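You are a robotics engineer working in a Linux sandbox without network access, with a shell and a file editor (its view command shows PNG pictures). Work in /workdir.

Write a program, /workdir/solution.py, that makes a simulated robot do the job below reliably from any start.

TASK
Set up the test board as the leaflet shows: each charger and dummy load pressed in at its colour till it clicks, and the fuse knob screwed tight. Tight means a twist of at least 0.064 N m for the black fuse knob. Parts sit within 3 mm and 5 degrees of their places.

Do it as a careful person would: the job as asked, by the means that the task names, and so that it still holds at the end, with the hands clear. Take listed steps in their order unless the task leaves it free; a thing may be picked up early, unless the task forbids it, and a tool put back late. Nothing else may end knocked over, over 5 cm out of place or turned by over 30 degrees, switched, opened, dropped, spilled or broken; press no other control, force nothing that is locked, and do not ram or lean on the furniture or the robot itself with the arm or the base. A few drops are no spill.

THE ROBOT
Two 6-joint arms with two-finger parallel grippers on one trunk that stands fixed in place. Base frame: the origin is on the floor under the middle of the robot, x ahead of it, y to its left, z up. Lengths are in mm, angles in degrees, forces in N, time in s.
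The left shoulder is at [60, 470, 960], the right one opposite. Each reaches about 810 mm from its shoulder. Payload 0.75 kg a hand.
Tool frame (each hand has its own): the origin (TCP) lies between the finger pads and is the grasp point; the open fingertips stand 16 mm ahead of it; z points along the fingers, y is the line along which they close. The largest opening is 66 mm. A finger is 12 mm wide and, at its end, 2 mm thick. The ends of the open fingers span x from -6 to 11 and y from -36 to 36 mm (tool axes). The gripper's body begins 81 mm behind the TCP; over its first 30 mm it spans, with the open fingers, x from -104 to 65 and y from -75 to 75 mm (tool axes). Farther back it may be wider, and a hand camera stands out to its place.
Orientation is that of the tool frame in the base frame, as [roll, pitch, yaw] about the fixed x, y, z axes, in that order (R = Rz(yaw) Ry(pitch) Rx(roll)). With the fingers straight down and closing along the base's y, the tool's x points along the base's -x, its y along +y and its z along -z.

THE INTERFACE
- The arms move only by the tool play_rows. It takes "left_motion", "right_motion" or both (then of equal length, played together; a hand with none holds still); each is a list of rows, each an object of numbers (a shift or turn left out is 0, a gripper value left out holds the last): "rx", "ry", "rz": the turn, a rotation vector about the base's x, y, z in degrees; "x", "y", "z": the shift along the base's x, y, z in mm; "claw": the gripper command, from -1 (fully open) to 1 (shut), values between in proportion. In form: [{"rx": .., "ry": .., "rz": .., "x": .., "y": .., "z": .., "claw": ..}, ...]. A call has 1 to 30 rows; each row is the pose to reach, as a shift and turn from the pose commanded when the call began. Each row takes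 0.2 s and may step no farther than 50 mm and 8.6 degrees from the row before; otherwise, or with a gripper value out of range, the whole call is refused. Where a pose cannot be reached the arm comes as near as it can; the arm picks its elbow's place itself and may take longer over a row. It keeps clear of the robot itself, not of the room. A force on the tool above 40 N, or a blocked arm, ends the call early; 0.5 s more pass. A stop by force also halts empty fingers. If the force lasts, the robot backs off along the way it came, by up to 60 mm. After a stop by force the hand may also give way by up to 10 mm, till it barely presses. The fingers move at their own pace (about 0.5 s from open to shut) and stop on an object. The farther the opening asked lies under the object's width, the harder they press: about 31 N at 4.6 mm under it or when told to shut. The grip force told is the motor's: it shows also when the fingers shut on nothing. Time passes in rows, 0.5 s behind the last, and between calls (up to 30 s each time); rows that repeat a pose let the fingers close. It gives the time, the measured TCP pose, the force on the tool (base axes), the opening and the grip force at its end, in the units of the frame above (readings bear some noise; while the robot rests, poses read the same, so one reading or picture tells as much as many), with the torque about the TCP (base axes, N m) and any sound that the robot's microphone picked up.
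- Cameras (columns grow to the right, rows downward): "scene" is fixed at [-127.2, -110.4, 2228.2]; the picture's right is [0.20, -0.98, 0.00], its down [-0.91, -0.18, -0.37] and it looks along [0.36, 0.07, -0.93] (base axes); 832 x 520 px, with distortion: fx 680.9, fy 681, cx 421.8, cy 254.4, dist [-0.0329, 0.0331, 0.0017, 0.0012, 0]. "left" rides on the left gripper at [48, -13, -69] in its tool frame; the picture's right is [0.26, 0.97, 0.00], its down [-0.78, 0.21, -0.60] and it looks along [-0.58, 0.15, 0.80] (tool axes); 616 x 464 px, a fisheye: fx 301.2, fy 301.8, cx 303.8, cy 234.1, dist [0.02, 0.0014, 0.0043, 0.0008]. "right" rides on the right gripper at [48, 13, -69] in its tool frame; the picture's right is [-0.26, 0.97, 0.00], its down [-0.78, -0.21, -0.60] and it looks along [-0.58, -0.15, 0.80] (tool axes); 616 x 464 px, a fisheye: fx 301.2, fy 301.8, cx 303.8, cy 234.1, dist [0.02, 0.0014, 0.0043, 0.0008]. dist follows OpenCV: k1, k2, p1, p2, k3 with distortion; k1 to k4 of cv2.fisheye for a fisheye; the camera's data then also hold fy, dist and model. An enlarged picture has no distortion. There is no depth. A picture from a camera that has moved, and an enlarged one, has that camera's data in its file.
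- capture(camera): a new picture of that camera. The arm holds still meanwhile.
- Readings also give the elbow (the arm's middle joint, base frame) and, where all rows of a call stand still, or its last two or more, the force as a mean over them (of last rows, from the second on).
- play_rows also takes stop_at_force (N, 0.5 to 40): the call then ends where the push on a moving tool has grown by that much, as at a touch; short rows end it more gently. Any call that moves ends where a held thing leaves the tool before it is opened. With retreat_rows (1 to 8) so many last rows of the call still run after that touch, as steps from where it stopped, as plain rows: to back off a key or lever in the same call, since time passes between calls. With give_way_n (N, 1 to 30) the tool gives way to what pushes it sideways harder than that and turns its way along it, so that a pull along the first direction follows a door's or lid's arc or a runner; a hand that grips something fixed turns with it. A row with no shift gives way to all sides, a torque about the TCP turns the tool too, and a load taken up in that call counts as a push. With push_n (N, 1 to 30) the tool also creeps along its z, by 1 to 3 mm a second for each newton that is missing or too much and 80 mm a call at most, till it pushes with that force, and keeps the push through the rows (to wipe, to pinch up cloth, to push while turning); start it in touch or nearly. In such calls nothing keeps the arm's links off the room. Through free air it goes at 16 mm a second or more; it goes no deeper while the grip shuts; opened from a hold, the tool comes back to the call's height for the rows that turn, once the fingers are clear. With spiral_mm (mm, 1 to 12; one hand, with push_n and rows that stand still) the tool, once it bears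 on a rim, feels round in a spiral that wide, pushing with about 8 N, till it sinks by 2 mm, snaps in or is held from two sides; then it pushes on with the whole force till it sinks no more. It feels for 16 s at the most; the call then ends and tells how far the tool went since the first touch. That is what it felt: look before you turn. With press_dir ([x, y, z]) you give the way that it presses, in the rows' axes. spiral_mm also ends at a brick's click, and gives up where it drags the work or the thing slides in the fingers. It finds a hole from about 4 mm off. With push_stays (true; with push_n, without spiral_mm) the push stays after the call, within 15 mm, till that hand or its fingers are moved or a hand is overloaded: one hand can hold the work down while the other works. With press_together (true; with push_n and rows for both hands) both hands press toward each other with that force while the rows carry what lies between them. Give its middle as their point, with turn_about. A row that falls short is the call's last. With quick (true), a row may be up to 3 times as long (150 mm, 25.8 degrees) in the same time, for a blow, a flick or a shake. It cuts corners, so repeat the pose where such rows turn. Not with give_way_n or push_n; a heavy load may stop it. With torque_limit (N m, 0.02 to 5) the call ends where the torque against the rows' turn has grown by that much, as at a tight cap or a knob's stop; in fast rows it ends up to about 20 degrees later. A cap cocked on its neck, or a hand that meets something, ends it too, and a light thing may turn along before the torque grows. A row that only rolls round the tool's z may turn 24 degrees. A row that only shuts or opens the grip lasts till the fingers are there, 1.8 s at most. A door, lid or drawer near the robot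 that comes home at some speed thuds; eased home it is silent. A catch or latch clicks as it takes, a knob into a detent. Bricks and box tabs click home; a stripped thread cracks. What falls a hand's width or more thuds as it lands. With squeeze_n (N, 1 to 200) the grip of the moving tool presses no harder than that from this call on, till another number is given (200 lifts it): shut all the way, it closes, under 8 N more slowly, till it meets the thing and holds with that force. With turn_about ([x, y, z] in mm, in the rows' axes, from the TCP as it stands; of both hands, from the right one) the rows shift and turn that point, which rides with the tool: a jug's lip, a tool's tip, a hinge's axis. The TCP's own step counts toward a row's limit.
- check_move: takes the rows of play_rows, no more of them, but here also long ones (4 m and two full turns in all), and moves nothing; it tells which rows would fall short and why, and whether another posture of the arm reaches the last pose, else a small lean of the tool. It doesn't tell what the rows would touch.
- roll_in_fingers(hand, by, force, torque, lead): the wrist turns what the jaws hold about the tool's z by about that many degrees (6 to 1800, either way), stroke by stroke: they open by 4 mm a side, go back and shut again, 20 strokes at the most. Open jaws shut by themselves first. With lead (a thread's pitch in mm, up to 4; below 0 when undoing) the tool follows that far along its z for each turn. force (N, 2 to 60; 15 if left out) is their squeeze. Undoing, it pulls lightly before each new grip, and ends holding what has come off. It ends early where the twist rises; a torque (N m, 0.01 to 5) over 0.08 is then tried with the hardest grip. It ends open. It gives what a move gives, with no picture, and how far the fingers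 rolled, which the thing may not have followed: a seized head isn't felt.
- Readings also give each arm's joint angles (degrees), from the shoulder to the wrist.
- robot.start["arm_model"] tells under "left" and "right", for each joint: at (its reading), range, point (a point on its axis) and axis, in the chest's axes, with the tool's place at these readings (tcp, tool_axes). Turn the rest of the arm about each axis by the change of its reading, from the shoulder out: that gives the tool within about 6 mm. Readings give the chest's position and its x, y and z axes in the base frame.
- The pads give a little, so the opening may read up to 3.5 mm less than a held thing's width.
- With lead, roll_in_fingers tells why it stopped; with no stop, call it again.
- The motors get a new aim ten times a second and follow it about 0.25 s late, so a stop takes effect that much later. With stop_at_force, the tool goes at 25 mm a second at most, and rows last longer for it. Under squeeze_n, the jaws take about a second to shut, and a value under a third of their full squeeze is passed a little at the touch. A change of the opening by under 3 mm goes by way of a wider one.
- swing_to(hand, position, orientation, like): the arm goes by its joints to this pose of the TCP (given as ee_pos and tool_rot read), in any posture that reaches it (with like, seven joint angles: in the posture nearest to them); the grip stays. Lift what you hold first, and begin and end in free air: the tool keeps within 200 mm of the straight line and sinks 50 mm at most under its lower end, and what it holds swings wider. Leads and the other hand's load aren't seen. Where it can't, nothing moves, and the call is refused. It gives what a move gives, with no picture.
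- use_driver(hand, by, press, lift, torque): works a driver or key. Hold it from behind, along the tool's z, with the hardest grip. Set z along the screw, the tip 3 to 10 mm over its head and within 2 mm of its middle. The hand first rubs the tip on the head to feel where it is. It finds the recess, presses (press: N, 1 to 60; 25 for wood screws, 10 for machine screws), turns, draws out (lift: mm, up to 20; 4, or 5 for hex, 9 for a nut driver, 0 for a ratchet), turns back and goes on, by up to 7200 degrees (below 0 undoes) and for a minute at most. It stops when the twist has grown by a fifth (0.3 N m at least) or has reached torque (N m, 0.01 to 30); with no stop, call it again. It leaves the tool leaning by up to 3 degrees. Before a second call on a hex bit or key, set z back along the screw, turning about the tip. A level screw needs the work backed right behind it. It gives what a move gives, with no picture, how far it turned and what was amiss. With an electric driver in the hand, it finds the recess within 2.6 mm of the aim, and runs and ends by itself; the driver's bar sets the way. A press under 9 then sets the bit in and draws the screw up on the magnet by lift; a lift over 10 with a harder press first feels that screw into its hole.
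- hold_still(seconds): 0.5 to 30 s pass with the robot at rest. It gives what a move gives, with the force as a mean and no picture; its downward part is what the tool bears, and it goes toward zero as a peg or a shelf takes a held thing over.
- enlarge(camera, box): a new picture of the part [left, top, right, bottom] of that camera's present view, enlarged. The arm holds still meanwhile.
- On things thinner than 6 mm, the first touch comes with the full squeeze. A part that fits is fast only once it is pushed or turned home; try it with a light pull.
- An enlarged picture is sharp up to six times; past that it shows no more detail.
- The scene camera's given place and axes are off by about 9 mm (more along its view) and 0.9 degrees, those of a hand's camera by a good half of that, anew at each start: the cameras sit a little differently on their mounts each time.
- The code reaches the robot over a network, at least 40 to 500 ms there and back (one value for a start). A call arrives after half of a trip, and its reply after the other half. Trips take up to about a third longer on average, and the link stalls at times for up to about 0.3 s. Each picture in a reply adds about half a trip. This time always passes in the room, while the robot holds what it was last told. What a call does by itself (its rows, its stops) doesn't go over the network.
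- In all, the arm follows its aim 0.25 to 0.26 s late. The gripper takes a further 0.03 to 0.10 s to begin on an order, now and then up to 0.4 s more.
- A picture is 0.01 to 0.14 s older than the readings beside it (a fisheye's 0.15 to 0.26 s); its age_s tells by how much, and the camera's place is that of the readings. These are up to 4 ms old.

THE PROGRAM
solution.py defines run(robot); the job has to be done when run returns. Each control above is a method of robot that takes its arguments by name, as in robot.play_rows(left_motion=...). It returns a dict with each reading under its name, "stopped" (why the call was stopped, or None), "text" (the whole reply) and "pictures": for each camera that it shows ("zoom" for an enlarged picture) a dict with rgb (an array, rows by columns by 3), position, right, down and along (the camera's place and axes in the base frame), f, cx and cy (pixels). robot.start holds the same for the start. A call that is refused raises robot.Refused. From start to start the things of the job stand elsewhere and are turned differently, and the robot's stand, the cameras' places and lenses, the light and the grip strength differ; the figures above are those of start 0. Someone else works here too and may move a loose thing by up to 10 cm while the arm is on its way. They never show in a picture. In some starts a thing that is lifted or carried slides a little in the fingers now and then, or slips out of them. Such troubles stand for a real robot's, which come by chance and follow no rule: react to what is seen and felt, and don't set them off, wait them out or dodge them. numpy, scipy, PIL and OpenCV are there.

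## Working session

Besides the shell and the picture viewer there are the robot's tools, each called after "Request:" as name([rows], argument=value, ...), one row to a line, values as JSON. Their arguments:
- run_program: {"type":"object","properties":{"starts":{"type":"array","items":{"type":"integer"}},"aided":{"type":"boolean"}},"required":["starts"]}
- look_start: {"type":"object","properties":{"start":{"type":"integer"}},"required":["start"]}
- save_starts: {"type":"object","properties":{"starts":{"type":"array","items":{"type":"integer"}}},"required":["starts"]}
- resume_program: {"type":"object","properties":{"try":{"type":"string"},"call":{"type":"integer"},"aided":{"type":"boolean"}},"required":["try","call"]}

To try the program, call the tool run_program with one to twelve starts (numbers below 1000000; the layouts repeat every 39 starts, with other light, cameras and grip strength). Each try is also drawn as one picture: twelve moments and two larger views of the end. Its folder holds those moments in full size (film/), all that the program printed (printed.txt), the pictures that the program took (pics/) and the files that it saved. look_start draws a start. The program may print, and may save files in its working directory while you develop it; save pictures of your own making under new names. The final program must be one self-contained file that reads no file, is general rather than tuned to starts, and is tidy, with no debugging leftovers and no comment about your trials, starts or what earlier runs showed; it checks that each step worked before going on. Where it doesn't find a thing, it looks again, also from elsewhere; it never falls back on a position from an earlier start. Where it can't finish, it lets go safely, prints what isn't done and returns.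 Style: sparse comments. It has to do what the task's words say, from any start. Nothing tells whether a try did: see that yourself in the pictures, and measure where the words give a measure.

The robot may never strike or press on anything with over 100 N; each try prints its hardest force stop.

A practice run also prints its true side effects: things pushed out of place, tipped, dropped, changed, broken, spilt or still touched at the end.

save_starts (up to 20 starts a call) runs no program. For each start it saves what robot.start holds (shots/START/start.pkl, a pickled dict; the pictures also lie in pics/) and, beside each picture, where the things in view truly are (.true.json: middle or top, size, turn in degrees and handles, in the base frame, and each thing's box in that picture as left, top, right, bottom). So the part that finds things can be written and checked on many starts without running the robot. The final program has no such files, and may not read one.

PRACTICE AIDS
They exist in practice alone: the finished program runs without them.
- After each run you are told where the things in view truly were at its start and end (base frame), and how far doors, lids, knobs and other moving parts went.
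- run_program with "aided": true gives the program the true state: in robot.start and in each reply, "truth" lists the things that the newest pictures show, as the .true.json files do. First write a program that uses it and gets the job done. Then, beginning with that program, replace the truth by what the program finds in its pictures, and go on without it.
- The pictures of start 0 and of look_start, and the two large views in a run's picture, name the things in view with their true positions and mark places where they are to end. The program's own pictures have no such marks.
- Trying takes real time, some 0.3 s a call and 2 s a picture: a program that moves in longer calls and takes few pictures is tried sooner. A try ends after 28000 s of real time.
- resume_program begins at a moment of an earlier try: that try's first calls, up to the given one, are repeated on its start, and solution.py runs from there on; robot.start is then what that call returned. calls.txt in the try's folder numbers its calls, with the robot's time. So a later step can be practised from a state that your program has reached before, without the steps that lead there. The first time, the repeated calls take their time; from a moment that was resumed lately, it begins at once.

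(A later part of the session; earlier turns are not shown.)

```bash
cd /workdir/dev; cat src/c_arm.py src/d_board.py
```

```text
# ---------------------------------------------------------------- arms

UPPER, FORE, HAND = np.array([60.0, 0, 300]), 300.0, 199.7
JOINT_LOW = np.array([-170, -95, 24, -160, 14, -168.0])
JOINT_HIGH = np.array([170, 69, 151, 160, 118, 168.0])
FRICTION = np.array([0.22, 0.65, 0.42, 0.13, 0.1, 0.28])     # lag of a moving joint, degrees
SAG = np.array([0, -1.0, -0.55, 0, 0, 0])
STIFFNESS = np.array([80, 200, 200, 60, 80, 17.0])          # N m per radian
PACE = np.array([0.21, 0.21, 0.21, 0.15, 0.15, 0.13])        # rows per degree
PARKED = np.array([0.0, -40, 122, 0, 98, 0])
OPEN = 66.0
ZOOM_FIELD = np.array([255.0, 195])                         # how far from a picture's centre zooms reach
PAD = np.array([4.0, 0, 11])                                # middle of the pads' touch, in the tool's frame


def shoulder(side):
    return np.array([60.0, 470 * SIDES[side], 959.9])


def spin(axis, angle):
    """Rotation matrices about y (axis 1) or z (axis 2) for any array of angles."""
    angle = np.radians(angle)
    i, j = (2, 0) if axis == 1 else (0, 1)
    R = np.zeros(np.shape(angle) + (3, 3))
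    R[..., axis, axis] = 1
    R[..., i, i] = R[..., j, j] = np.cos(angle)
    R[..., j, i], R[..., i, j] = np.sin(angle), -np.sin(angle)
    return R


def chain(side, q):
    """Elbow, wrist and tool pose for joint angles (last axis)."""
    q = np.moveaxis(np.asarray(q, float), -1, 0)
    waist = spin(2, q[0])
    elbow = shoulder(side) + waist @ spin(1, q[1]) @ UPPER
    fore = waist @ spin(1, q[1] + q[2])
    wrist = elbow + FORE * fore[..., 2]
    T = np.zeros(q.shape[1:] + (4, 4))
    T[..., :3, :3] = fore @ spin(2, q[3]) @ spin(1, q[4]) @ spin(2, q[5])
    T[..., :3, 3], T[..., 3, 3] = wrist + HAND * T[..., :3, 2], 1
    return elbow, wrist, T


def forward(side, q):
    return chain(side, q)[2]


def inverse(side, T):
    """Joint angles (elbow up, wrist bent forward) for tool poses; a stretched elbow where out of reach."""
    w = T[..., :3, 3] - HAND * T[..., :3, 2] - shoulder(side)
    a, d, lean = norm(UPPER), norm(w), np.degrees(np.arctan2(UPPER[0], UPPER[2]))
    bend = np.arccos(np.clip((d ** 2 - a ** 2 - FORE ** 2) / (2 * a * FORE), -1, 1))
    upper = np.arctan2(norm(w[..., :2]), w[..., 2]) - np.arctan2(FORE * np.sin(bend), a + FORE * np.cos(bend))
    q = [heading(w), np.degrees(upper) - lean, np.degrees(bend) + lean]
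    M = np.swapaxes(spin(2, q[0]) @ spin(1, q[1] + q[2]), -1, -2) @ T[..., :3, :3]
    q += [heading(M[..., :, 2]), np.degrees(np.arccos(np.clip(M[..., 2, 2], -1, 1))),
          np.degrees(np.arctan2(M[..., 2, 1], -M[..., 2, 0]))]
    return np.stack(q, -1)


def tool_axes(yaw, tilt=0.0, roll=0.0):
    """Fingers down, leaning by tilt toward the heading yaw, then rolled about their own axis."""
    return spin(2, yaw) @ spin(1, 180 - np.asarray(tilt, float)) @ spin(2, roll)


# Sections of a finger (z, then the extent in x and in y) and boxes around the rest of the hand, in the tool's frame.
FINGER = np.array([(16.5, -1, 11, 0, 2.5), (-33, -18, 18, 3, 20), (-48, -26, 30, 5, 27), (-81, -25, 26, 6, 29)])
HAND_BOXES = [((-26, -79, -104), (26, 79, -77)), ((36, -28, -94), (70, 28, -62)), ((-109, -26, -151), (-30, 26, -104)),
              ((-40, -45, -170), (45, 45, -104)), ((-38, -38, -240), (38, 38, -170))]


def shell(low, high, step):
    """Points on the surface of a box."""
    points = np.array(list(itertools.product(*(np.linspace(a, b, int(np.ceil((b - a) / step)) + 1) for a, b in zip(low, high)))))
    return points[np.any(np.isclose(points, low) | np.isclose(points, high), 1)]


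def finger_points():
    points = []
    for z in np.r_[16.5:-20:-4, -26:-82:-7.5]:
        x0, x1, y0, y1 = (np.interp(-z, -FINGER[:, 0], column) for column in FINGER.T[1:])
        points.append(np.insert(shell((x0, y0), (x1, y1), 6 if z > -20 else 13), 2, z, 1))
    return np.vstack(points)


FINGER_POINTS = finger_points()
BODY_POINTS = np.vstack([shell(low, high, 18 if high[2] > -80 else 28) for low, high in HAND_BOXES])


def hand_points(width):
    finger = FINGER_POINTS + Y * width / 2
    return np.vstack([finger, finger * (1, -1, 1), BODY_POINTS])


class Arm:
    """One arm, with what has been learned about its base, joint offsets, camera mount and friction."""

    def __init__(self, robot, side):
        self.robot, self.side = robot, side
        self.offset, self.mount, self.stand = np.zeros(6), np.eye(4), np.eye(4)
        self.sag, self.friction = SAG.copy(), FRICTION.copy()
        self.white, self.clicks, self.adrift = None, 0, True
        self.part, self.held, self.span, self.tries = None, None, 0.0, 0
        self.read(robot.start)
        self.command = self.q.copy()
        self.lens = robot.start["pictures"][side]
        self.camera_place = inv(forward(side, self.q)) @ View(self.lens).T

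    def read(self, reply):
        R = Rotation.from_euler("xyz", reply[self.side + "_tool_rot"], degrees=True).as_matrix()
        self.q = inverse(self.side, pose(reply[self.side + "_ee_pos"], R))
        self.posture = reply[self.side + "_joint angles"]
        self.force = np.array(reply[self.side + "_ft_force"])
        self.torque = np.array(reply[self.side + "_ft_torque"])
        self.width = reply[self.side + "_gripper_width"]

    def call(self, control, **arguments):
        try:
            reply = control(**arguments)
        except self.robot.Refused as refusal:
            raise Trouble("the robot refused: " + str(refusal)) from refusal
        if self.side + "_ee_pos" in reply:
            self.read(reply)
        heard = " ".join(row for row in reply["text"].splitlines() if row.startswith("heard"))
        self.clicks += heard.count("snap") - heard.count("pop")
        return reply

    def tool_at(self, q):
        return self.stand @ forward(self.side, q + self.offset)

    @property
    def tool(self):
        return self.tool_at(self.q)

    @property
    def camera(self):
        return self.camera_place @ self.mount

    def joints(self, T):
        return inverse(self.side, inv(self.stand) @ T) - self.offset

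    def jacobian(self, q, point):
        """Millimetres of a point that rides on the tool, and degrees of turn, per degree of each joint."""
        moves = self.tool_at(q + 1e-3 * np.eye(6)) @ inv(self.tool_at(q))
        return np.array([np.r_[apply(M, point) - point, rotvec(M[:3, :3])] for M in moves]).T / 1e-3

    def slack(self, T):
        """Roughly in degrees, how far tool poses keep from the limits of joints and reach, from the trunk and from the shelf."""
        q = self.joints(T)
        reach = norm(T[..., :3, 3] - HAND * T[..., :3, 2] - shoulder(self.side))
        elbow = SIDES[self.side] * norm(UPPER) * np.sin(np.radians(q[..., 1] + 11.3)) * np.sin(np.radians(q[..., 0]))
        limits = [np.minimum(q - JOINT_LOW, JOINT_HIGH - q).min(-1), (603 - reach) / 2, (T[..., 0, 3] - 240) / 2, (95 - elbow) / 3]
        return np.min(limits, 0)

    def play(self, commands, width=None, **options):
        """Plays joint commands as rows, with one opening for all or one for each; returns why the robot stopped, if it did."""
        path, last = [], self.command
        for q, opening in zip(commands, np.broadcast_to(width, len(commands))):
            probes = forward(self.side, np.linspace(last, q, 5))
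            rows = 4 * (np.array([gap(*probes[k:k + 2]) for k in range(4)]) / (46, 8)).max()
            rows = abs(q[5] - last[5]) / 22 if np.array_equal(q[:5], last[:5]) else max(rows, np.abs(q - last).max() / 9)
            path += [(step, opening) for step in np.linspace(last, q, int(rows) + 2)[1:]]
            last = q
        for k in range(0, len(path), 30):
            start, rows = forward(self.side, self.command), []
            for q, opening in path[k:k + 30]:
                T = forward(self.side, q)
                values = np.r_[T[:3, 3] - start[:3, 3], rotvec(T[:3, :3] @ start[:3, :3].T)]
                rows.append(dict(zip(("x", "y", "z", "rx", "ry", "rz"), values.round(4).tolist())))
                if opening is not None:
                    rows[-1]["claw"] = float(np.clip(1 - 2 * opening / OPEN, -1, 1))
            reply = self.call(self.robot.play_rows, **{self.side + "_motion": rows}, **options)
            stopped = reply["stopped"] or next((name for name in reply if "out of reach" in name), None)
            if stopped:
                trace('SHORT', [row for row in reply["text"].splitlines() if "out of reach" in row])
                self.command, self.adrift = self.q + self.lead(self.q), True
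                return stopped
            self.command = q
        return None

    def anchor(self):
        """Makes the robot's commanded pose a known one, which it isn't at the start or after a stop."""
        command = self.q + self.lead(self.q)
        T = forward(self.side, command)
        angles = Rotation.from_matrix(T[:3, :3]).as_euler("xyz", degrees=True)
        self.call(self.robot.swing_to, hand=self.side, position=T[:3, 3].tolist(), orientation=angles.tolist(), like=list(self.posture))
        self.command, self.adrift = command, False

    def lead(self, q, way=0):
        """How far the command must be ahead of joints that move that way; the shoulder's grows with its load."""
        out = norm((chain(self.side, q)[1] - shoulder(self.side))[:2]) / 400 - 1
        return self.sag + way * self.friction + np.array([0, 0.68, 0, 0, 0, 0]) * out * (0.55 * way - 1)

    def follow(self, path, learn=True, width=None, **options):
        """Moves along joint positions, leading each joint by its sag and friction."""
        commands, start, last, way = [], self.q, self.q, np.zeros(6)
        for q in path:
            way = np.where(np.abs(q - last) > 0.02, np.sign(q - last), way)
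            commands.append(q + self.lead(q, way))
            last = q
        stopped = self.play(commands + commands[-1:], width, **options)
        if learn and not self.adrift:
            error = np.clip(self.command - self.q - self.lead(self.q, way), -1, 1) * np.abs(way)
            self.sag = np.clip(self.sag + (0.45 if np.abs(self.q - start).max() > 4 else 0.25) * error, SAG - 1.1, SAG + 1.1)
            self.friction = np.clip(self.friction + 0.07 * error * way, 0.5 * FRICTION, 1.7 * FRICTION)
        return stopped

    def straight(self, T, step=20.0, start=None):
        """Joint positions along the straight line to a pose."""
        start = self.tool if start is None else start
        distance, angle = gap(start, T)
        turn = rotvec(T[:3, :3] @ start[:3, :3].T)
        parts = np.linspace(0, 1, int(max(distance / step, angle / (0.3 * step))) + 2)[1:]
        return self.joints(np.array([pose(start[:3, 3] + t * (T[:3, 3] - start[:3, 3]), rot(t * turn) @ start[:3, :3])
                                     for t in parts]))

    def move(self, T, step=20.0, **options):
        path = self.straight(T, step)
        if np.abs(np.diff(np.vstack([self.q, path]), axis=0)).max() > 40 or path[:, 2].min() < 13:
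            raise Trouble("the arm cannot follow that line")
        self.go(path, **options)

    def lift(self, **options):
        """Raises the hand straight up, slowly at first."""
        self.go(self.joints(np.array([shifted(self.tool, Z * rise) for rise in (4, 9, 15, 22, 30, 42, 55)])), **options)

    def go(self, path, **options):
        stopped = self.follow(path, **options)
        if stopped:
            raise Trouble("the arm was stopped: " + stopped)

    def settle(self, T, point=PAD, within=(1.0, 1.5), angle=1.5, tries=8, glide=Z):
        """Corrects in small steps, each with few joints, till the tool's point is where the pose puts it.

        within gives the tolerances across the direction glide and in height."""
        weights = np.diag(1 / np.r_[within[0], within, [angle] * 3])
        weights[:2, 2] = -glide[:2] / glide[2] / within[0]
        for attempt in range(tries + 1):
            now = self.tool
            miss = weights @ np.r_[apply(T, point) - apply(now, point), rotvec(T[:3, :3] @ now[:3, :3].T)]
            worst = max(norm(miss[:2]), abs(miss[2]), norm(miss[3:]))
            if worst < 1 + 0.06 * attempt or attempt == tries:
                return worst
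            J = weights @ self.jacobian(self.q, apply(now, point))
            options = []
            for used in itertools.product((0, 1), repeat=6):
                step = np.linalg.lstsq(J * used, miss, rcond=None)[0]
                options.append((norm(miss - J @ step) ** 2 + 0.1 ** 2 * ((J * used) ** 2).sum(), step))
            self.go([self.q + min(options[1:], key=lambda option: option[0])[1]])

    def strain(self, force, point, q=None):
        """How far the joints' commands must lead for a point of the tool to push with that force."""
        slopes = self.jacobian(self.q if q is None else q, point)[:3]
        return np.degrees(np.degrees(slopes).T @ force / 1000 / STIFFNESS)

    def grip(self, width, **options):
        self.play([self.command] * 2, width, **options)

    def relax(self):
        """Takes the strain out of the joints, but for a light push down."""
        easy = self.q + self.lead(self.q) + self.strain(-Z * 3, apply(self.tool, PAD))
        self.play(list(np.linspace(self.command, easy, int(np.abs(easy - self.command).max() / 1.5) + 2)[1:]) + [easy] * 2)

    def let_go(self, opening):
        self.relax()
        self.grip(opening)
        self.lift()

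    def outline(self, width):
        """Points on the hand and on what it holds, in the tool's frame."""
        points = hand_points(width)
        return points if self.part is None else np.vstack([points, apply(self.held, self.part.kind.shell)])

    def mask_hand(self, view, tool, width, grow):
        for sign in (-1, 1):
            finger = (FINGER_POINTS + Y * width / 2) * (1, sign, 1)
            for piece in (finger[finger[:, 2] > -34], finger[finger[:, 2] < -33]):
                view.hide(apply(tool, piece), grow)

    def sight(self, tools, points, width=OPEN):
        """The share of the points that the camera would see from each of the tool poses."""
        view = View(self.lens, self.camera)
        self.mask_hand(view, np.eye(4), width, 3)
        if self.part is not None:
            view.hide(apply(self.held, self.part.kind.hull))
        pixels = view.project((points - tools[:, None, :3, 3]) @ tools[:, :3, :3])
        return (view.free(pixels) & np.all(np.abs(pixels - view.centre) < ZOOM_FIELD, -1)).mean(1)

    def look(self, points):
        """An enlarged picture around the points."""
        whole = View(self.lens, self.tool @ self.camera)
        pixels = np.clip(whole.project(points), whole.centre - ZOOM_FIELD, whole.centre + ZOOM_FIELD)
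        half = np.clip(np.ptp(pixels, axis=0).max() / 2, 50, ZOOM_FIELD)
        slack = ZOOM_FIELD - half
        middle = np.clip((pixels.min(0) + pixels.max(0)) / 2, whole.centre - slack, whole.centre + slack)
        box = [int(v) for v in np.r_[middle - half, middle + half]]
        view = View(self.call(self.robot.enlarge, camera=self.side, box=box)["pictures"]["zoom"], white=self.white)
        view.arm, view.q, view.width, view.told = self, self.q, self.width, inv(forward(self.side, self.q)) @ view.T
        self.place(view)
        return view

    def place(self, view):
        """Gives a view its camera's place as it is known now, and hides the fingers in it."""
        tool = self.tool_at(view.q)
        view.T, view.hidden = tool @ view.told @ self.mount, np.zeros_like(view.hidden)
        self.mask_hand(view, tool, view.width, 4)

# ---------------------------------------------------------------- colours

def tints(rgb):
    """Warmth, coolness and lightness as logarithms, so that shade changes only the last."""
    logs = np.log(rgb + 3.0)
    return np.stack([logs[..., 0] - logs[..., 1], logs[..., 2] - logs[..., 1], logs[..., 1]], -1)


def guess_white(rgb):
    """How white would look in a picture, judged from the wood of the bench."""
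    t = tints(rgb.reshape(-1, 3))
    wood = t[(t[:, 0] > 0.15) & (t[:, 0] < 0.6) & (t[:, 1] < -0.7) & (t[:, 2] > 3.3)]
    warm, _, light = np.median(wood, 0) if len(wood) > 1500 else (0.3, 0, 4.4)
    return np.array([warm - 0.45, 0.12, light + 0.55])


def colour_maps(rgb, white):
    """Masks of the materials on the bench."""
    warm, cool, light = np.moveaxis(tints(rgb) - (guess_white(rgb) if white is None else white), -1, 0)
    neutral = (np.abs(warm) < 0.3) & (cool > -0.16) & (cool < 0.35)
    return {"red": (warm > 0.8) & (cool > -0.6),
            "green": (warm < -0.12) & (cool < -0.25),
            "blue": (warm < 0.5) & (cool > np.where(warm < -0.25, 0.3, 0.4)),
            "yellow": (warm < 0.32) & (warm > -0.05) & (cool < -0.72),
            "white": neutral & (light > np.where(cool - warm < 0.16, -1.05, -0.4)),
            "grey": neutral & (cool - warm >= 0.16) & (light > -1.5) & (light <= -0.4),
            "black": (light < -1.15) & (np.abs(warm) < 0.35) & (cool > -0.4) & (cool < 0.4),
            "bench": (warm >= 0.32) & (warm < 0.8) & (cool < -0.72),
            "block": (warm > 0.1) & (warm < 0.4) & (cool > -0.55) & (cool < -0.16) & (light > -1.3)}


class TopView:
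    """A view laid flat on a level, as a grid over the base frame's x (rows) and y (columns)."""

    def __init__(self, view, z, low, high, cell):
        self.low, self.cell = np.array(low, float), cell
        x, y = np.meshgrid(*(np.arange(a, b, cell) for a, b in zip(low, high)), indexing="ij")
        self.points = np.stack([x, y, 0 * x + z], -1)
        pixels = view.project(self.points)
        self.seen = view.free(pixels) & ((self.points - view.eye) @ view.T[:3, 2] > 10)
        self.rgb = sample(view.image(0.6), pixels)
        self.maps = {name: m & self.seen for name, m in colour_maps(self.rgb, view.white).items()}

    def matches(self, paint, radius, yaws, keep):
        """The best places (x, y, yaw) for a flat pattern; paint(x, y) gives each material's weights."""
        n = int(radius / self.cell)
        x, y = np.meshgrid(*[np.arange(-n, n + 1) * self.cell] * 2, indexing="ij")
        scores = []
        for c, s in zip(np.cos(np.radians(yaws)), np.sin(np.radians(yaws))):
            pattern = paint(c * x + s * y, c * y - s * x)
            scores.append(sum(cv2.filter2D(self.maps[name].astype(np.float32), -1, weights.astype(np.float32),
                                           borderType=cv2.BORDER_CONSTANT) for name, weights in pattern.items()))
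        scores, found = np.array(scores), []
        for _ in range(keep):
            k, i, j = np.unravel_index(scores.argmax(), scores.shape)
            found.append((np.r_[self.points[i, j, :2], yaws[k]], scores[k, i, j]))
            m = int(25 / self.cell)
            scores[np.abs(wrap(yaws - yaws[k])) < 15, max(i - m, 0):i + m, max(j - m, 0):j + m] = -1
        return found


# ---------------------------------------------------------------- the board

BOARD_HALF, BOARD_TOP = np.array([189.8, 55.0]), TABLE + 45
SOCKETS = {colour: np.array([-150.0 + 60 * i, 10, 0]) for i, colour in enumerate(COLOURS)}
FUSE = np.array([153.0, 10, 0])
BOARD_BOX = corners((*-BOARD_HALF, -45), (*BOARD_HALF, 0))
BOARD_EDGES = np.vstack(
    [rectangle((0, 0, 0), BOARD_HALF, 3, 6), circle(FUSE - 0.1, 15.8, 30, -1) * (1, 1, 0, 1, 1, 1, 1, 1)]
    + [part for s in SOCKETS.values() for part in (
        rectangle(s - 0.11 * Y, (24.26, 20.3), 6, 3, 1), rectangle(s - 36.13 * Y, (24.49, 7.5), 2.5, 3),
        circle(s - 9.5 * X, 3.15, 10, -1), circle(s + 9.5 * X, 3.15, 10, -1))])


def board_pose(place):
    place = np.asarray(place, float)
    T = np.zeros(place.shape[:-1] + (4, 4))
    T[..., :3, :3], T[..., :2, 3], T[..., 2:, 3] = spin(2, place[..., 2]), place[..., :2], (BOARD_TOP, 1)
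    return T


def place_of(T):
    return np.r_[T[:2, 3], heading(T[:3, 0])]


def paint_board(x, y):
    pattern = {c: (np.abs(x - s[0]) < 24) & (np.abs(y + 26) < 7.5) for c, s in SOCKETS.items()}
    pattern["white"] = pattern["white"] | np.any([(np.abs(x - s[0]) < 24) & (np.abs(y - 10) < 20) for s in SOCKETS.values()], 0)
    pattern["grey"] = (np.abs(x) < BOARD_HALF[0]) & (np.abs(y) < BOARD_HALF[1]) & ~np.any(list(pattern.values()), 0)
    return {name: m / m.sum() * (0.25 if name in ("white", "grey") else 0.125) for name, m in pattern.items()}


def fit_board(view, T, rough=False, **options):
    reaches = (30, 20, 12, 8, 5, 3, 2, 2) if rough else (8, 5, 3, 2, 2)
    return fit_edges([view], lambda eye: BOARD_EDGES, T, reaches, **options)


def white_of(view, T):
    """How white looks in a view, taken from the plates of the sockets."""
    pixels = view.project(apply(T, np.vstack([rectangle(s, (21, 17), 3, 6)[:, :3] for s in SOCKETS.values()])))
    return np.median(tints(sample(view.image(1.0), pixels[view.free(pixels)][None])[0]), 0)


def search_board(view, near=None, **options):
    """The best fit of the board anywhere on the bench, or around a place where it should be."""
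    if near is None:
        top, yaws = TopView(view, BOARD_TOP, (100, -500), (950, 600), 4.0), np.arange(0, 360, 4.0)
    else:
        top, yaws = TopView(view, BOARD_TOP, near[:2] - 320, near[:2] + 320, 4.0), near[2] + np.arange(-42, 43, 3.0)
    fits = [fit_board(view, board_pose(place), True, **options) for place, _ in top.matches(paint_board, 200, yaws, 3)]
    return max(fits, key=Fit.merit)


def calibrate(arms, sightings, place):
    """Fits the arms' errors to sightings (view, board in the camera's frame); returns the board's place."""
    def misses(x):
        B, out = board_pose(place + x[:3]), [x[:3] / (20, 20, 1.2)]
        for arm, own in zip(arms, x[3:].reshape(-1, 14)):
            out.append(own / (2, 0.5, 0.5, 3, 3, 3, 5, 5, 5, 0.4, 0.4, 0.4, 0.6, 0.6))
            arm.offset, arm.mount = own[:6], pose(own[6:9], rot(own[9:12]))
            arm.stand = turned(np.eye(4), np.r_[own[12:], 0], shoulder(arm.side))
        for view, seen in sightings:
            found = view.arm.tool_at(view.q) @ view.told @ view.arm.mount @ seen
            out.append(np.r_[(found[:3, 3] - B[:3, 3]) / 0.3, rotvec(found[:3, :3] @ B[:3, :3].T) / 0.1])
        return np.concatenate(out)
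    best = least_squares(misses, np.zeros(3 + 14 * len(arms)), loss="soft_l1", f_scale=2.0).x
    misses(best)
    return place + best[:3]
```

```bash
cd /workdir/dev; cat src/e_parts.py src/f_bench.py
```

```text
# ---------------------------------------------------------------- the parts

OUTLINE, CREASE, STEM, PORT, FIN = range(5)


def with_sense(edges, eye, middle):
    """Marks on which side of each edge the middle of its solid lies."""
    edges[:, 6] = np.sign((np.cross(eye - edges[:, :3], edges[:, 3:6]) * (middle - edges[:, :3])).sum(1))
    return edges


def box_edges(eye, low, high, radius, step):
    """The edges of a rounded box that show from the eye."""
    middle, half = (np.array(high) + low) / 2, (np.array(high) - low) / 2
    found = [np.zeros((0, 8))]
    for k, a, b in itertools.product(range(3), (-1, 1), (-1, 1)):
        along, u, v = np.eye(3)[[k, k - 2, k - 1]] * [[1], [a], [b]]
        centre = middle + (u + v) * (half - radius)
        sight = eye - centre
        showing = [sight @ face > radius for face in (u, v)]
        if any(showing):
            out = unit(u + v if all(showing) else u * (sight @ v) - v * (sight @ u))
            centre = centre + radius * out * np.sign(out @ (u + v))
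            reach = along * (half[k] - radius - 0.5)
            found.append(line(centre - reach, centre + reach, step, 0, CREASE if all(showing) else OUTLINE))
    return with_sense(np.vstack(found), eye, middle)


def rod_edges(eye, foot, radius, length, step):
    """The two sides of an upright rod, and those parts of its rims that show from the eye."""
    side = unit(np.cross(Z, eye - foot))
    lean = min(radius / max(norm((eye - foot)[:2]), 1e-3), 1)
    found = [line(p + Z * 0.5, p + Z * (length - 0.5), step) for p in
             foot + radius * (np.outer((-1, 1), side) * np.sqrt(1 - lean ** 2) + np.cross(side, Z) * lean) if lean < 0.9]
    for end, facing in ((foot, eye[2] < foot[2]), (foot + Z * length, eye[2] > foot[2] + length)):
        rim = circle(end, radius, int(6.3 * radius / step))
        near = ((eye - rim[:, :3]) * (rim[:, :3] - end)).sum(1) > 0
        rim[:, 7] = np.where(near & facing, CREASE, OUTLINE)
        found.append(rim[facing | near])
    return with_sense(np.vstack(found), eye, foot + Z * length / 2)


def behind_box(eye, points, low, high):
    rays = points - eye
    ends = (np.array([low, high])[:, None] - eye) / np.where(np.abs(rays) < 1e-9, 1e-9, rays)
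    enter, leave = ends.min(0).max(1), ends.max(0).min(1)
    return (enter < leave) & (enter < 1) & (leave > 0)


class Kind:
    """The shape of a part. Its frame lies in the middle of the face that seats, with z up and x along the wider side."""

    def __init__(self, name, half, height, stem_half, stem):
        self.name, self.half, self.height, self.stem = name, np.array(half, float), height, stem
        self.low, self.high = np.r_[-self.half, 0], np.r_[self.half, height]
        self.middle, self.tip = Z * height / 2, -Z * stem
        self.body = corners(self.low, self.high)
        if name == "knob":
            self.body = np.vstack([circle(Z * z, half[0], 16)[:, :3] for z in (0, height)])
        self.areas = {"charger": (450, 6000), "load": (130, 1500), "knob": (250, 1400)}[name]
        self.stem_box = corners((-stem_half[0], -stem_half[1], -stem), (*stem_half, 0))
        self.hull = np.vstack([self.body, self.stem_box])
        self.shell = np.vstack([shell(self.low, self.high, 9), shell(*self.stem_box[[0, -1]], 9)])

    def rests(self, level, holes, leaning):
        """The ways of resting on a level, each as (how likely it is, its poses)."""
        upright, lying = [0] if self.name == "knob" else range(0, 180, 15), range(0, 360, 15)
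        ways = [(0, rot(X * 90), lying), (-0.04, rot(X * 180), upright), (0.04 if self.name == "knob" else -0.04, np.eye(3), upright)]
        ways += [(-0.01, rot(Y * 90), lying)] * (self.name != "knob") + [(-0.1, rot(X * tilt), lying) for tilt in (58, 74, 115) if leaning]
        ways = [(odds - 0.05 * holes, -(self.hull @ R[2]).min(), R, yaws) for odds, R, yaws in ways] + [(0.06, 0, np.eye(3), upright)] * holes
        return [(odds, [pose(Z * (level + rise), spin(2, yaw) @ R) for yaw in yaws]) for odds, rise, R, yaws in ways]

    def fins(self, eye):
        """The rims of a load's cooling fins, which are brighter than the gaps between them."""
        rims = np.vstack([rectangle(Z * (z + 0.7 * up), self.half, 1.5, 3.0, -up, FIN) for z in range(15, 32, 4) for up in (-1, 1)][1:])
        sight = unit(eye - rims[:, :3])
        return rims[((sight * np.cross(rims[:, 3:6], Z)).sum(1) > 0.3) & (rims[:, 6] * sight[:, 2] > -0.35)]

    def edges(self, eye, stem=True):
        if self.name == "knob":
            body = rod_edges(eye, Z * 0.3, 12.9, self.height - 0.6, 1.5)
            extra = [rod_edges(eye, -8 * Z, 5, 8, 1.5), rod_edges(eye, self.tip, 2.5, self.stem - 8, 1.5)]
        elif self.name == "load":
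            body = np.vstack([box_edges(eye, self.low, (*self.half, 12), 1.2, 1.0), box_edges(eye, (*-self.half, 34), self.high, 1.0, 1.0)])
            body = body[(body[:, 7] == OUTLINE) & ~behind_box(eye, body[:, :3], self.low + (0.5, 0.5, 13), self.high - 0.5)]
            body = np.vstack([body, self.fins(eye)])
            extra = [box_edges(eye, *self.stem_box[[0, -1]], 0.3, 1.2)]
        else:
            body = box_edges(eye, self.low, self.high, 0.3, 2.0)
            extra = [rod_edges(eye, X * x + self.tip, 2, self.stem, 1.8) for x in (-9.5, 9.5)]
            if eye[2] > self.height + 10:
                body = np.vstack([body, rectangle(Z * self.height, (6.6, 3.6), 2.5, 1.0, 0, PORT)])
        if not stem:
            return body
        extra = np.vstack(extra)
        extra[:, 7] = STEM
        return np.vstack([body, extra[~behind_box(eye, extra[:, :3], self.low - 0.3, self.high)]])

    def plain_edges(self, eye, stem):
        """The edges as they show against any background."""
        edges = self.edges(eye, stem)
        edges[:, 6] *= edges[:, 7] == FIN
        return edges


CHARGER = Kind("charger", (18, 12), 44.0, (11.5, 2), 19.0)
LOAD = Kind("load", (11, 7), 38.0, (4.15, 1.25), 6.5)
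KNOB = Kind("knob", (13, 13), 18.0, (3.5, 3.5), 19.0)


def painted(view, kind, T, origin, size, k):
    """The coloured surface of a part, drawn k times as large as in the view."""
    canvas = np.zeros((size, size), np.uint8)
    layers = [(kind.body, 1)]
    if kind is LOAD:
        layers = [(corners((*-kind.half, a), (*kind.half, b)), ink) for a, b, ink in ((0, 12, 1), (14, 34, 0), (34, 38, 1))]
        layers = layers if apply(inv(T), view.eye)[2] > 20 else layers[::-1]
    for points, ink in layers:
        cv2.fillConvexPoly(canvas, np.round((view.outline(apply(T, points)) - origin) * k * 8).astype(np.int32), ink, shift=3)
    return canvas


def align(view, part, guesses, span, level=True):
    """Slides each guessed pose over the patch of the part's colour; returns (score, pose), best first.

    For a part that is astray, edges count as well, since it may lie on something of its own colour."""
    kind, found = part.kind, []
    anchor = apply(guesses[0], kind.middle)
    k, half, reach = 1.3 / view.scale(anchor), int(1.3 * norm(kind.high - kind.middle)) + 10, int(1.3 * span)
    corner = view.project(anchor) - (half + reach) / k

    def window(image, rim=0):
        return cv2.warpAffine(image, np.c_[k * np.eye(2), rim - k * corner], (2 * (half + reach + rim),) * 2)
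    evidence = np.where(view.material(part.colour), 1, view.ignored.get(part.colour, 0) * part.astray - 1) * (view.hidden == 0)
    colour = window(cv2.GaussianBlur(evidence.astype(np.float32), (0, 0), max(0.5 / k, 0.3)))
    steps = None
    if part.astray and view.novel is not None:
        steps = sliding_window_view(np.array([window(step, 20) for step in view.novel]), (2 * reach + 1,) * 2, (1, 2))
    for T in guesses:
        middle = apply(T, kind.middle)
        origin = view.project(middle) - half / k
        inner = painted(view, kind, T, origin, 2 * half, k)
        ring = cv2.dilate(inner, np.ones((9, 9), np.uint8)) - inner
        template = inner / max(inner.sum(), 1) * 0.6 - ring / max(ring.sum(), 1) * 0.4
        scores = cv2.matchTemplate(colour, template.astype(np.float32), cv2.TM_CCORR)
        if steps is not None:
            edges = kind.edges(apply(inv(T), view.eye))[::2]
            pixels = view.project(apply(T, edges[:, :3]))
            ways = np.round(heading(view.project(apply(T, edges[:, :3] + edges[:, 3:6])) - pixels) / 22.5).astype(int) % 8
            x, y = np.clip(np.round((pixels - origin) * k + 20).astype(int), 0, 2 * half + 39).T
            scores = 0.6 * scores + 1.2 * steps[ways, y, x].mean(0)
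        _, score, _, best = cv2.minMaxLoc(scores)
        ray = view.ray(corner + (np.array(best) + half) / k)
        normal = Z if level else ray
        found.append((score, shifted(T, view.eye + ray * ((middle - view.eye) @ normal) / (ray @ normal) - middle)))
    return sorted(found, key=lambda item: -item[0])


def fit_part(view, part, T, stem=True, **options):
    """Fits a part's outline to the patch of its colour, then all its edges to the picture."""
    def outline(eye):
        edges = part.kind.edges(eye, False)
        return edges[edges[:, 7] == OUTLINE]

    def everything(eye):
        return part.kind.plain_edges(eye, stem)
    options.setdefault("prior", T)
    reaches = [r for r in (26, 17, 11, 7) if r < 2.5 * view.scale(T[:3, 3])]
    snug = fit_edges([view.stencil(part.colour)], outline, T, reaches + [5], **options).T
    return max(fit_edges([view], everything, snug, reaches[-2:] + [5, 3, 2, 2], **options),
               fit_edges([view], everything, T, reaches + [5, 3, 2, 2], **options), key=Fit.merit)


def fit_resting(view, part, guesses, sunk, flat, leaning):
    """The best fit of a resting part, either way round; flat and leaning tell how far it may be from the guesses."""
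    kind = part.kind

    def fit(T, sunk):
        found = fit_part(view, part, T, not sunk, sigma=flat if np.abs(T[2, :3]).max() > 0.99 else leaning)
        found.sunk, found.tint = sunk, align(view, part, [found.T], 2)[0][0]
        return found
    best = other = first = max((fit(T, sunk) for T in guesses), key=Fit.merit)
    for _ in range(2 if abs(first.T[2, 2]) < 0.15 else int(first.T[2, 2] > 0.9)):
        twin, ray = other.T @ turned(np.eye(4), Y * 180, kind.middle), apply(other.T, kind.middle) - view.eye
        drop = apply(other.T, kind.body if sunk else kind.hull)[:, 2].min() - apply(twin, kind.hull)[:, 2].min()
        other = fit(shifted(twin, ray / ray[2] * drop), False)
        best = max(best, other, key=lambda found: found.support() / len(first.hits) + found.tint)
    return best


def fit_held(view, part, tool, held):
    """The pose of a part between the fingers: as it was taken, unless it has plainly slid or swung about their closing line."""
    view = view.unhidden()
    T, pad, y = tool @ held, apply(tool, PAD), tool[:3, 1]
    options = dict(axes=tool[:3, :3], prior=T)
    still = fit_part(view, part, T, sigma=(1, 0.7, 1, 0.5, 0.8, 0.5), **options)
    if still.share > 0.82 and gap(still.T, T)[1] < 3:
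        return still
    ranked = align(view, part, [shifted(turned(T, y * swing, pad), tool[:3, 2] * slide)
                                for swing in (0, -8, 8, -16, 16, -26, 26) for slide in (0, -4, 4)], 10, False)
    moved = max((fit_part(view, part, guess, sigma=(6, 1.5, 6, 2, 12, 2), **options)
                 for guess in [still.T] + [guess for _, guess in ranked[:4]]), key=Fit.support)
    return moved if moved.support() > still.support() + (0.06 + gap(moved.T, still.T)[1] / 130) * len(still.hits) else still


def recognise(view, part, pixel, levels):
    """The best (score, fit) for a part that shows around a pixel and rests on one of the levels."""
    kind, ways = part.kind, []
    close = view.scale(view.on_level(pixel, TABLE)) > 1.6
    for level, holes in levels:
        for odds, guesses in kind.rests(level, holes, close):
            middles = [apply(T, kind.middle) for T in guesses]
            spot = view.on_level(pixel, middles[0][2])
            score, T = align(view, part, [shifted(T, spot - m) for T, m in zip(guesses, middles)], 16)[0]
            ways.append((score + odds, odds, T, abs(T[2, 3] - level) < 1))
    ways.sort(key=lambda way: -way[0])
    found = [(0, None)]
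    for score, odds, T, sunk in ways[:5 if close else 1]:
        if score > max(ways[0][0] - 0.22, 0.3):
            fit = fit_resting(view, part, [T], sunk, (10, 10, 0.7, 1, 1, 15), (10, 10, 4, 6, 6, 15))
            found.append((fit.share + fit.tint + odds, fit))
    return max(found, key=lambda item: item[0])


class Part:
    """A thing to be mounted; T is where it was last seen, and seat where it belongs on the board.

    One that is astray may lie anywhere, even on the board or on the leaflet."""

    def __init__(self, kind, colour):
        self.kind, self.colour, self.name = kind, colour, colour + " " + kind.name
        self.seat = pose(FUSE if kind is KNOB else SOCKETS[colour] + Z * CHARGER.height * (kind is LOAD))
        self.T, self.leads, self.failures = None, [], 0
        self.sure = self.sunk = self.held = self.done = self.astray = False

# ---------------------------------------------------------------- the bench

GRID_LOW, GRID_HIGH, CELL = np.array([0.0, -800]), np.array([1000.0, 900]), 2.0
GRID = np.stack(np.meshgrid(*(np.arange(a, b, CELL) for a, b in zip(GRID_LOW, GRID_HIGH)), [TABLE], indexing="ij"), -1)[:, :, 0]
BLOCK_HALF, BLOCK_TOP = np.array([75.0, 100]), TABLE + 26
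BLOCK_BOX = corners((*-BLOCK_HALF, -26), (*BLOCK_HALF, 0))
ROLL_TOP = TABLE + 48
ROLL_BOX = np.vstack([circle(Z * z, 60.5, 24)[:, :3] for z in (0, -48)])


def paint_block(x, y):
    inner = (np.abs(x) < BLOCK_HALF[0]) & (np.abs(y) < BLOCK_HALF[1])
    ring = (np.abs(x) < BLOCK_HALF[0] + 24) & (np.abs(y) < BLOCK_HALF[1] + 24) & ~inner
    return {"block": inner / inner.sum() - ring / ring.sum(), "bench": (ring / ring.sum() - inner / inner.sum()) / 2}


def paint_roll(x, y):
    ring = np.abs(np.hypot(x, y) - 52) < 8
    rest = (np.hypot(x, y) < 76) & ~ring
    return {"yellow": ring / ring.sum() - rest / rest.sum() / 2}


def cells(points):
    index = np.clip(np.round((points[..., :2] - GRID_LOW) / CELL).astype(int), 0, np.array(GRID.shape[:2]) - 1)
    return index[..., 0], index[..., 1]


def footprint(points):
    out = np.zeros(GRID.shape[:2], np.uint8)
    outline = cv2.convexHull(((points[:, :2] - GRID_LOW) / CELL)[:, ::-1].astype(np.float32))
    return cv2.fillConvexPoly(out, np.round(outline * 8).astype(np.int32), 1, shift=3) > 0


class Relief:
    """Heights over the bench, grown sideways by several margins."""

    def __init__(self, heights, margins=(2, 4, 6, 10), above=2.5):
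        self.margins = np.array(margins)
        self.layers = np.dstack([cv2.dilate(heights, disc(m / CELL)) for m in margins]) + np.float32(above)

    def room(self, tools, points):
        """The widest margin that the points keep at each tool pose, or 0."""
        if not tools.size:
            return np.zeros(tools.shape[:-2])
        rows = np.moveaxis(tools[..., :3, :], -2, 0).reshape(3, -1, 4).astype(np.float32)
        x, y, z = rows @ np.vstack([points.T, np.ones(len(points))]).astype(np.float32)
        under = cv2.remap(self.layers, (y - float(GRID_LOW[1])) / CELL, (x - float(GRID_LOW[0])) / CELL, cv2.INTER_NEAREST,
                          borderMode=cv2.BORDER_REPLICATE).reshape(z.shape + (-1,))
        return np.max([(z > under[..., k]).all(1) * m for k, m in enumerate(self.margins)], 0).reshape(tools.shape[:-2])


class Bench:
    """Where the things are, and which parts of the bench have been seen bare."""

    def __init__(self):
        self.board, self.blocks, self.roll = None, [], None
        self.parts = [Part(kind, colour) for kind in (CHARGER, LOAD) for colour in COLOURS] + [Part(KNOB, "black")]
        self.seen, self.bare = np.zeros((2,) + GRID.shape[:2], bool)
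        self.clutter, self.ground, self.misses = 105, None, {}
        self.grasps = {kind: Grasps(kind) for kind in SPOTS}

    def mounted(self):
        return [part for part in self.parts if part.done]

    def set_board(self, T):
        for part in self.mounted():
            part.T = T @ inv(self.board) @ part.T
        self.board = T

    def solids(self, without=()):
        """The convex pieces of all known things."""
        found = [apply(T, BLOCK_BOX) for T in self.blocks]
        found += [apply(T, box) for T, box, name in ((self.board, BOARD_BOX, "board"), (self.roll, ROLL_BOX, "roll"))
                  if T is not None and name not in without]
        return found + [apply(part.T, piece) for part in self.parts if part.T is not None and not part.held and part not in without
                        for piece in (part.kind.body, part.kind.stem_box)]

    def find_blocks(self, views):
        edges, fits = rectangle((0, 0, 0), BLOCK_HALF, 4, 5), []
        for view in views:
            for place, score in TopView(view, BLOCK_TOP, (150, -600), (900, 700), 5.0).matches(paint_block, 160, np.arange(0, 180, 5.0), 3):
                if score > 0.6:
                    T = flat_pose(place[0], place[1], BLOCK_TOP, place[2])
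                    fits.append(fit_edges([view], lambda eye: edges, T, (12, 8, 5, 3, 2), (15, 15, 0.5, 0.3, 0.3, 6)))
        found = []
        for T in [fit.T for fit in sorted(fits, key=Fit.merit, reverse=True) if fit.merit() > 0.4 * len(edges)] + self.blocks:
            if all(gap(T, other)[0] > 150 for other in found):
                found.append(T)
        self.blocks = found[:2]

    def find_roll(self, views):
        found = [TopView(view, ROLL_TOP, (150, -600), (900, 800), 3.0).matches(paint_roll, 78, np.zeros(1), 1)[0] for view in views]
        place, score = max(found, key=lambda item: item[1])
        if score > 0.45:
            self.roll = flat_pose(place[0], place[1], ROLL_TOP, 0)

    def levels(self, view, pixel):
        """The levels on which something that shows at a pixel may rest, and whether they have holes."""
        found, covered = [], False
        for T, half in [(T, BLOCK_HALF) for T in self.blocks] + [(self.board, BOARD_HALF)]:
            outside = (np.abs(apply(inv(T), view.on_level(pixel, T[2, 3] + 20))[:2]) - half).max()
            found += [(T[2, 3], True)] * int(outside < 8)
            covered |= outside < -25
        tops = [apply(part.T, Z * CHARGER.height) for part in self.mounted() if part.kind is CHARGER]
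        found += [(top[2], False) for top in tops if norm(view.on_level(pixel, top[2] + 8) - top) < 36][:1]
        return found + [(TABLE, False)] * int(not covered)

    def patches(self, view, part):
        """The middles of the patches of colour that could be this part."""
        mask = (view.material(part.colour) & (view.hidden == 0)).astype(np.uint8)
        mask = cv2.morphologyEx(mask, cv2.MORPH_OPEN, disc(max(1, 1.3 * view.bench_scale)))
        ground = view.material("bench") | (view.material("white") | view.material("grey")) & part.astray
        for solid in self.solids():
            ground |= view.mask(solid) > 0
        count, labels, stats, middles = cv2.connectedComponentsWithStats(mask)
        for k in range(1, count):
            scale = view.scale(view.on_level(middles[k], TABLE + 25))
            on_bench = view.ray(middles[k])[2] < -0.4 and np.all(np.abs(view.on_level(middles[k], TABLE + 25)[:2] - (520, 0)) < (340, 640))
            if part.kind.areas[0] < stats[k, cv2.CC_STAT_AREA] / scale ** 2 < part.kind.areas[1] and on_bench:
                distance = cv2.distanceTransform((labels != k).astype(np.uint8), cv2.DIST_L2, 3) / scale
                ring = (distance > 5) & (distance < 14)
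                if ground[ring].sum() > 0.45 * (ground | (view.hidden == 0))[ring].sum():
                    yield middles[k]
        if part.astray and view.novel is not None and view.bench_scale > 2:
            spots = patch(view.on_level(view.size / 2, BOARD_TOP + 15), 45, 4)
            yield from view.project(spots[np.all(np.abs(apply(inv(self.board), spots)[:, :2]) < BOARD_HALF + 10, 1)])

    def uncluttered(self, view):
        """The same view without the colours of the board, the tape roll and the parts already mounted, and without sheen on black."""
        def cover(places, low, high):
            return sum(view.mask(apply(self.board, corners(place + low, place + high))) for place in places) > 0
        view, sockets = copy.copy(view), SOCKETS.values()
        view.material("bench")
        view.ignored = dict.fromkeys(COLOURS + ("black",), cover(sockets, (-27, -46, 0), (27, -26, 0)))
        for name, own in (("white", cover(sockets, (-26, -22, 0), (26, 22, 0))), ("black", cover([FUSE], (-18, -18, 0), (18, 18, 0)))):
            astray = any(part.astray and part.colour == name and not part.done for part in self.parts)
            view.ignored[name] = view.ignored[name] | (own if astray else view.mask(apply(self.board, BOARD_BOX * 1.02)) > 0)
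        if self.roll is not None:
            for name in ("yellow", "white", "black"):
                view.ignored[name] = view.ignored[name] | (view.mask(apply(self.roll, ROLL_BOX * 1.04)) > 0)
        for part in self.mounted():
            view.ignored[part.colour] = view.ignored[part.colour] | (view.mask(apply(part.T, part.kind.body * 1.15)) > 0)
        view.masks = {name: mask & ~view.ignored.get(name, np.False_) for name, mask in view.masks.items()}
        if view.novel is None and view.bench_scale > 1 and any(part.astray and not part.done for part in self.parts):
            known = [apply(self.board, BOARD_EDGES[:, :3] + shift * BOARD_EDGES[:, 3:6]) for shift in (-1, 1)]
            known += [apply(part.T, part.kind.edges(apply(inv(part.T), view.eye), False)[:, :3]) for part in self.mounted()]
            view.novel = oriented_steps(view, np.vstack(known), view.scale(view.on_level(view.size / 2, BOARD_TOP)))
        black = (view.masks["black"] & (view.hidden == 0)).astype(np.uint8)
        view.masks["black"] = cv2.morphologyEx(black, cv2.MORPH_CLOSE, disc(min(6 * view.bench_scale, 30))) > 0
        return view

    def leads(self, views, parts):
        """What could be the parts in the views, as (score, part, fit), the likeliest first."""
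        found = []
        for view in map(self.uncluttered, views):
            for part in parts:
                for pixel in self.patches(view, part):
                    score, fit = recognise(view, part, pixel, self.levels(view, pixel))
                    if score > 0.7:
                        shown = view.free(view.project(apply(fit.T, part.kind.shell))).mean()
                        found.append((score - 1 + shown, part, fit))
        return sorted(found, key=lambda lead: -lead[0])

    def observe(self, views):
        """Takes in wide views. Parts that stand plainly in a block are known from them; the rest get leads."""
        self.find_blocks(views)
        self.find_roll(views)
        parts, placed = [part for part in self.parts if not part.done and not part.held], []
        for score, part, fit in self.leads(views, parts):
            middle = apply(fit.T, part.kind.middle)
            if any(other.colour == part.colour and norm(middle - spot) < 32 for other, spot in placed):
                continue
            first = all(other is not part for other, _ in placed)
            placed.append((part, middle))
            if first and part.sure and score > 1.45 and 10 < norm(middle - apply(part.T, part.kind.middle)) < 160:
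                part.sure = False
            if first and not part.sure:
                part.T, part.sunk, part.leads = fit.T, fit.sunk, []
                part.sure = fit.sunk and score > 1.45 and fit.T[2, 3] < BLOCK_TOP + 3
            part.leads += [fit.T] * (not part.sure and len(part.leads) < 4)
        for view in views:
            self.note_bare(view)

    def confirm(self, view, part):
        """Finds a part in a close view, in whatever way it rests."""
        leads = self.leads([view], [part])
        part.sure = bool(leads) and leads[0][0] > 1.35
        if part.sure:
            part.T, part.sunk, part.leads = leads[0][2].T, leads[0][2].sunk, []

    def refine(self, view, part):
        """Corrects a part's pose in a close view; if it isn't there, it may be elsewhere in the picture."""
        view = self.uncluttered(view)
        guesses = part.T, align(view, part, [part.T], 14)[0][1]
        fit = fit_resting(view, part, guesses, part.sunk, (6, 6, 1, 1.2, 1.2, 8), (6, 6, 3, 5, 5, 8))
        if fit.share + fit.tint > 1.45 or (fit.share > 0.7 and fit.tint > 0.15 and gap(fit.T, part.T)[0] < 6):
            part.T = fit.T
        else:
            self.confirm(view, part)

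    def shows(self, view, part):
        """Whether a mounted part can be made out in its seat."""
        view = copy.copy(view)
        for other in self.mounted():
            if other is not part and (other.colour != part.colour or other.kind is LOAD) and \
                    norm(apply(other.T, other.kind.middle) - view.eye) < norm(apply(part.T, part.kind.middle) - view.eye):
                view.hide(apply(other.T, other.kind.body))
        fit = max((fit_edges([view], lambda eye: part.kind.plain_edges(eye, False), shifted(part.T, Z * rise), (5, 3, 2, 2),
                             (1.2, 1.2, 0.6, 1, 1, 1)) for rise in (0, 2, 4)), key=Fit.merit)
        trace('shows', part.name, fit.share, fit.count, (fit.T - part.T)[:3, 3])
        return fit.share > (0.68 if part.kind is KNOB else 0.55) and fit.count > 45

    def note_bare(self, view):
        known = np.zeros_like(view.hidden)
        for solid in self.solids():
            known |= view.mask(solid)
        known = cv2.dilate(known, disc(2 + 4 * view.bench_scale))
        pixels = view.project(GRID)
        seen = view.free(pixels) & ((GRID - view.eye) @ view.T[:3, 2] > 10)
        self.seen, self.ground = self.seen | seen, None
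        self.bare |= seen & (sample((view.material("bench") | known).astype(np.uint8), pixels) > 0)

    def surroundings(self):
        """What isn't known counts as tall, and as rising farther back, where it joins the things behind and beside the bench."""
        unknown = cv2.morphologyEx((~self.bare).astype(np.uint8), cv2.MORPH_OPEN, disc(3)) > 0
        labels = ndimage.label(unknown)[0]
        x, y = GRID[..., 0], GRID[..., 1]
        tall = (labels == labels[-1, 0]) & unknown & ((x > 600) | (y > 560) | (self.seen & (x > 330)))
        slope = np.clip(2 * CELL * cv2.distanceTransform(tall.astype(np.uint8), cv2.DIST_L2, 3), self.clutter, 320)
        rise = np.select([tall & (y > 600), tall, x < 185, unknown & (x > 290)], [2000, slope, 95, 55], unknown * 6.0)
        return (TABLE + rise).astype(np.float32)

    def heights(self, without=()):
        if self.ground is None:
            self.ground = self.surroundings()
        heights = self.ground.copy()
        for solid in self.solids(without):
            covered = footprint(solid)
            np.maximum(heights, solid[:, 2].max(), out=heights, where=covered, casting="unsafe")
        return heights
```

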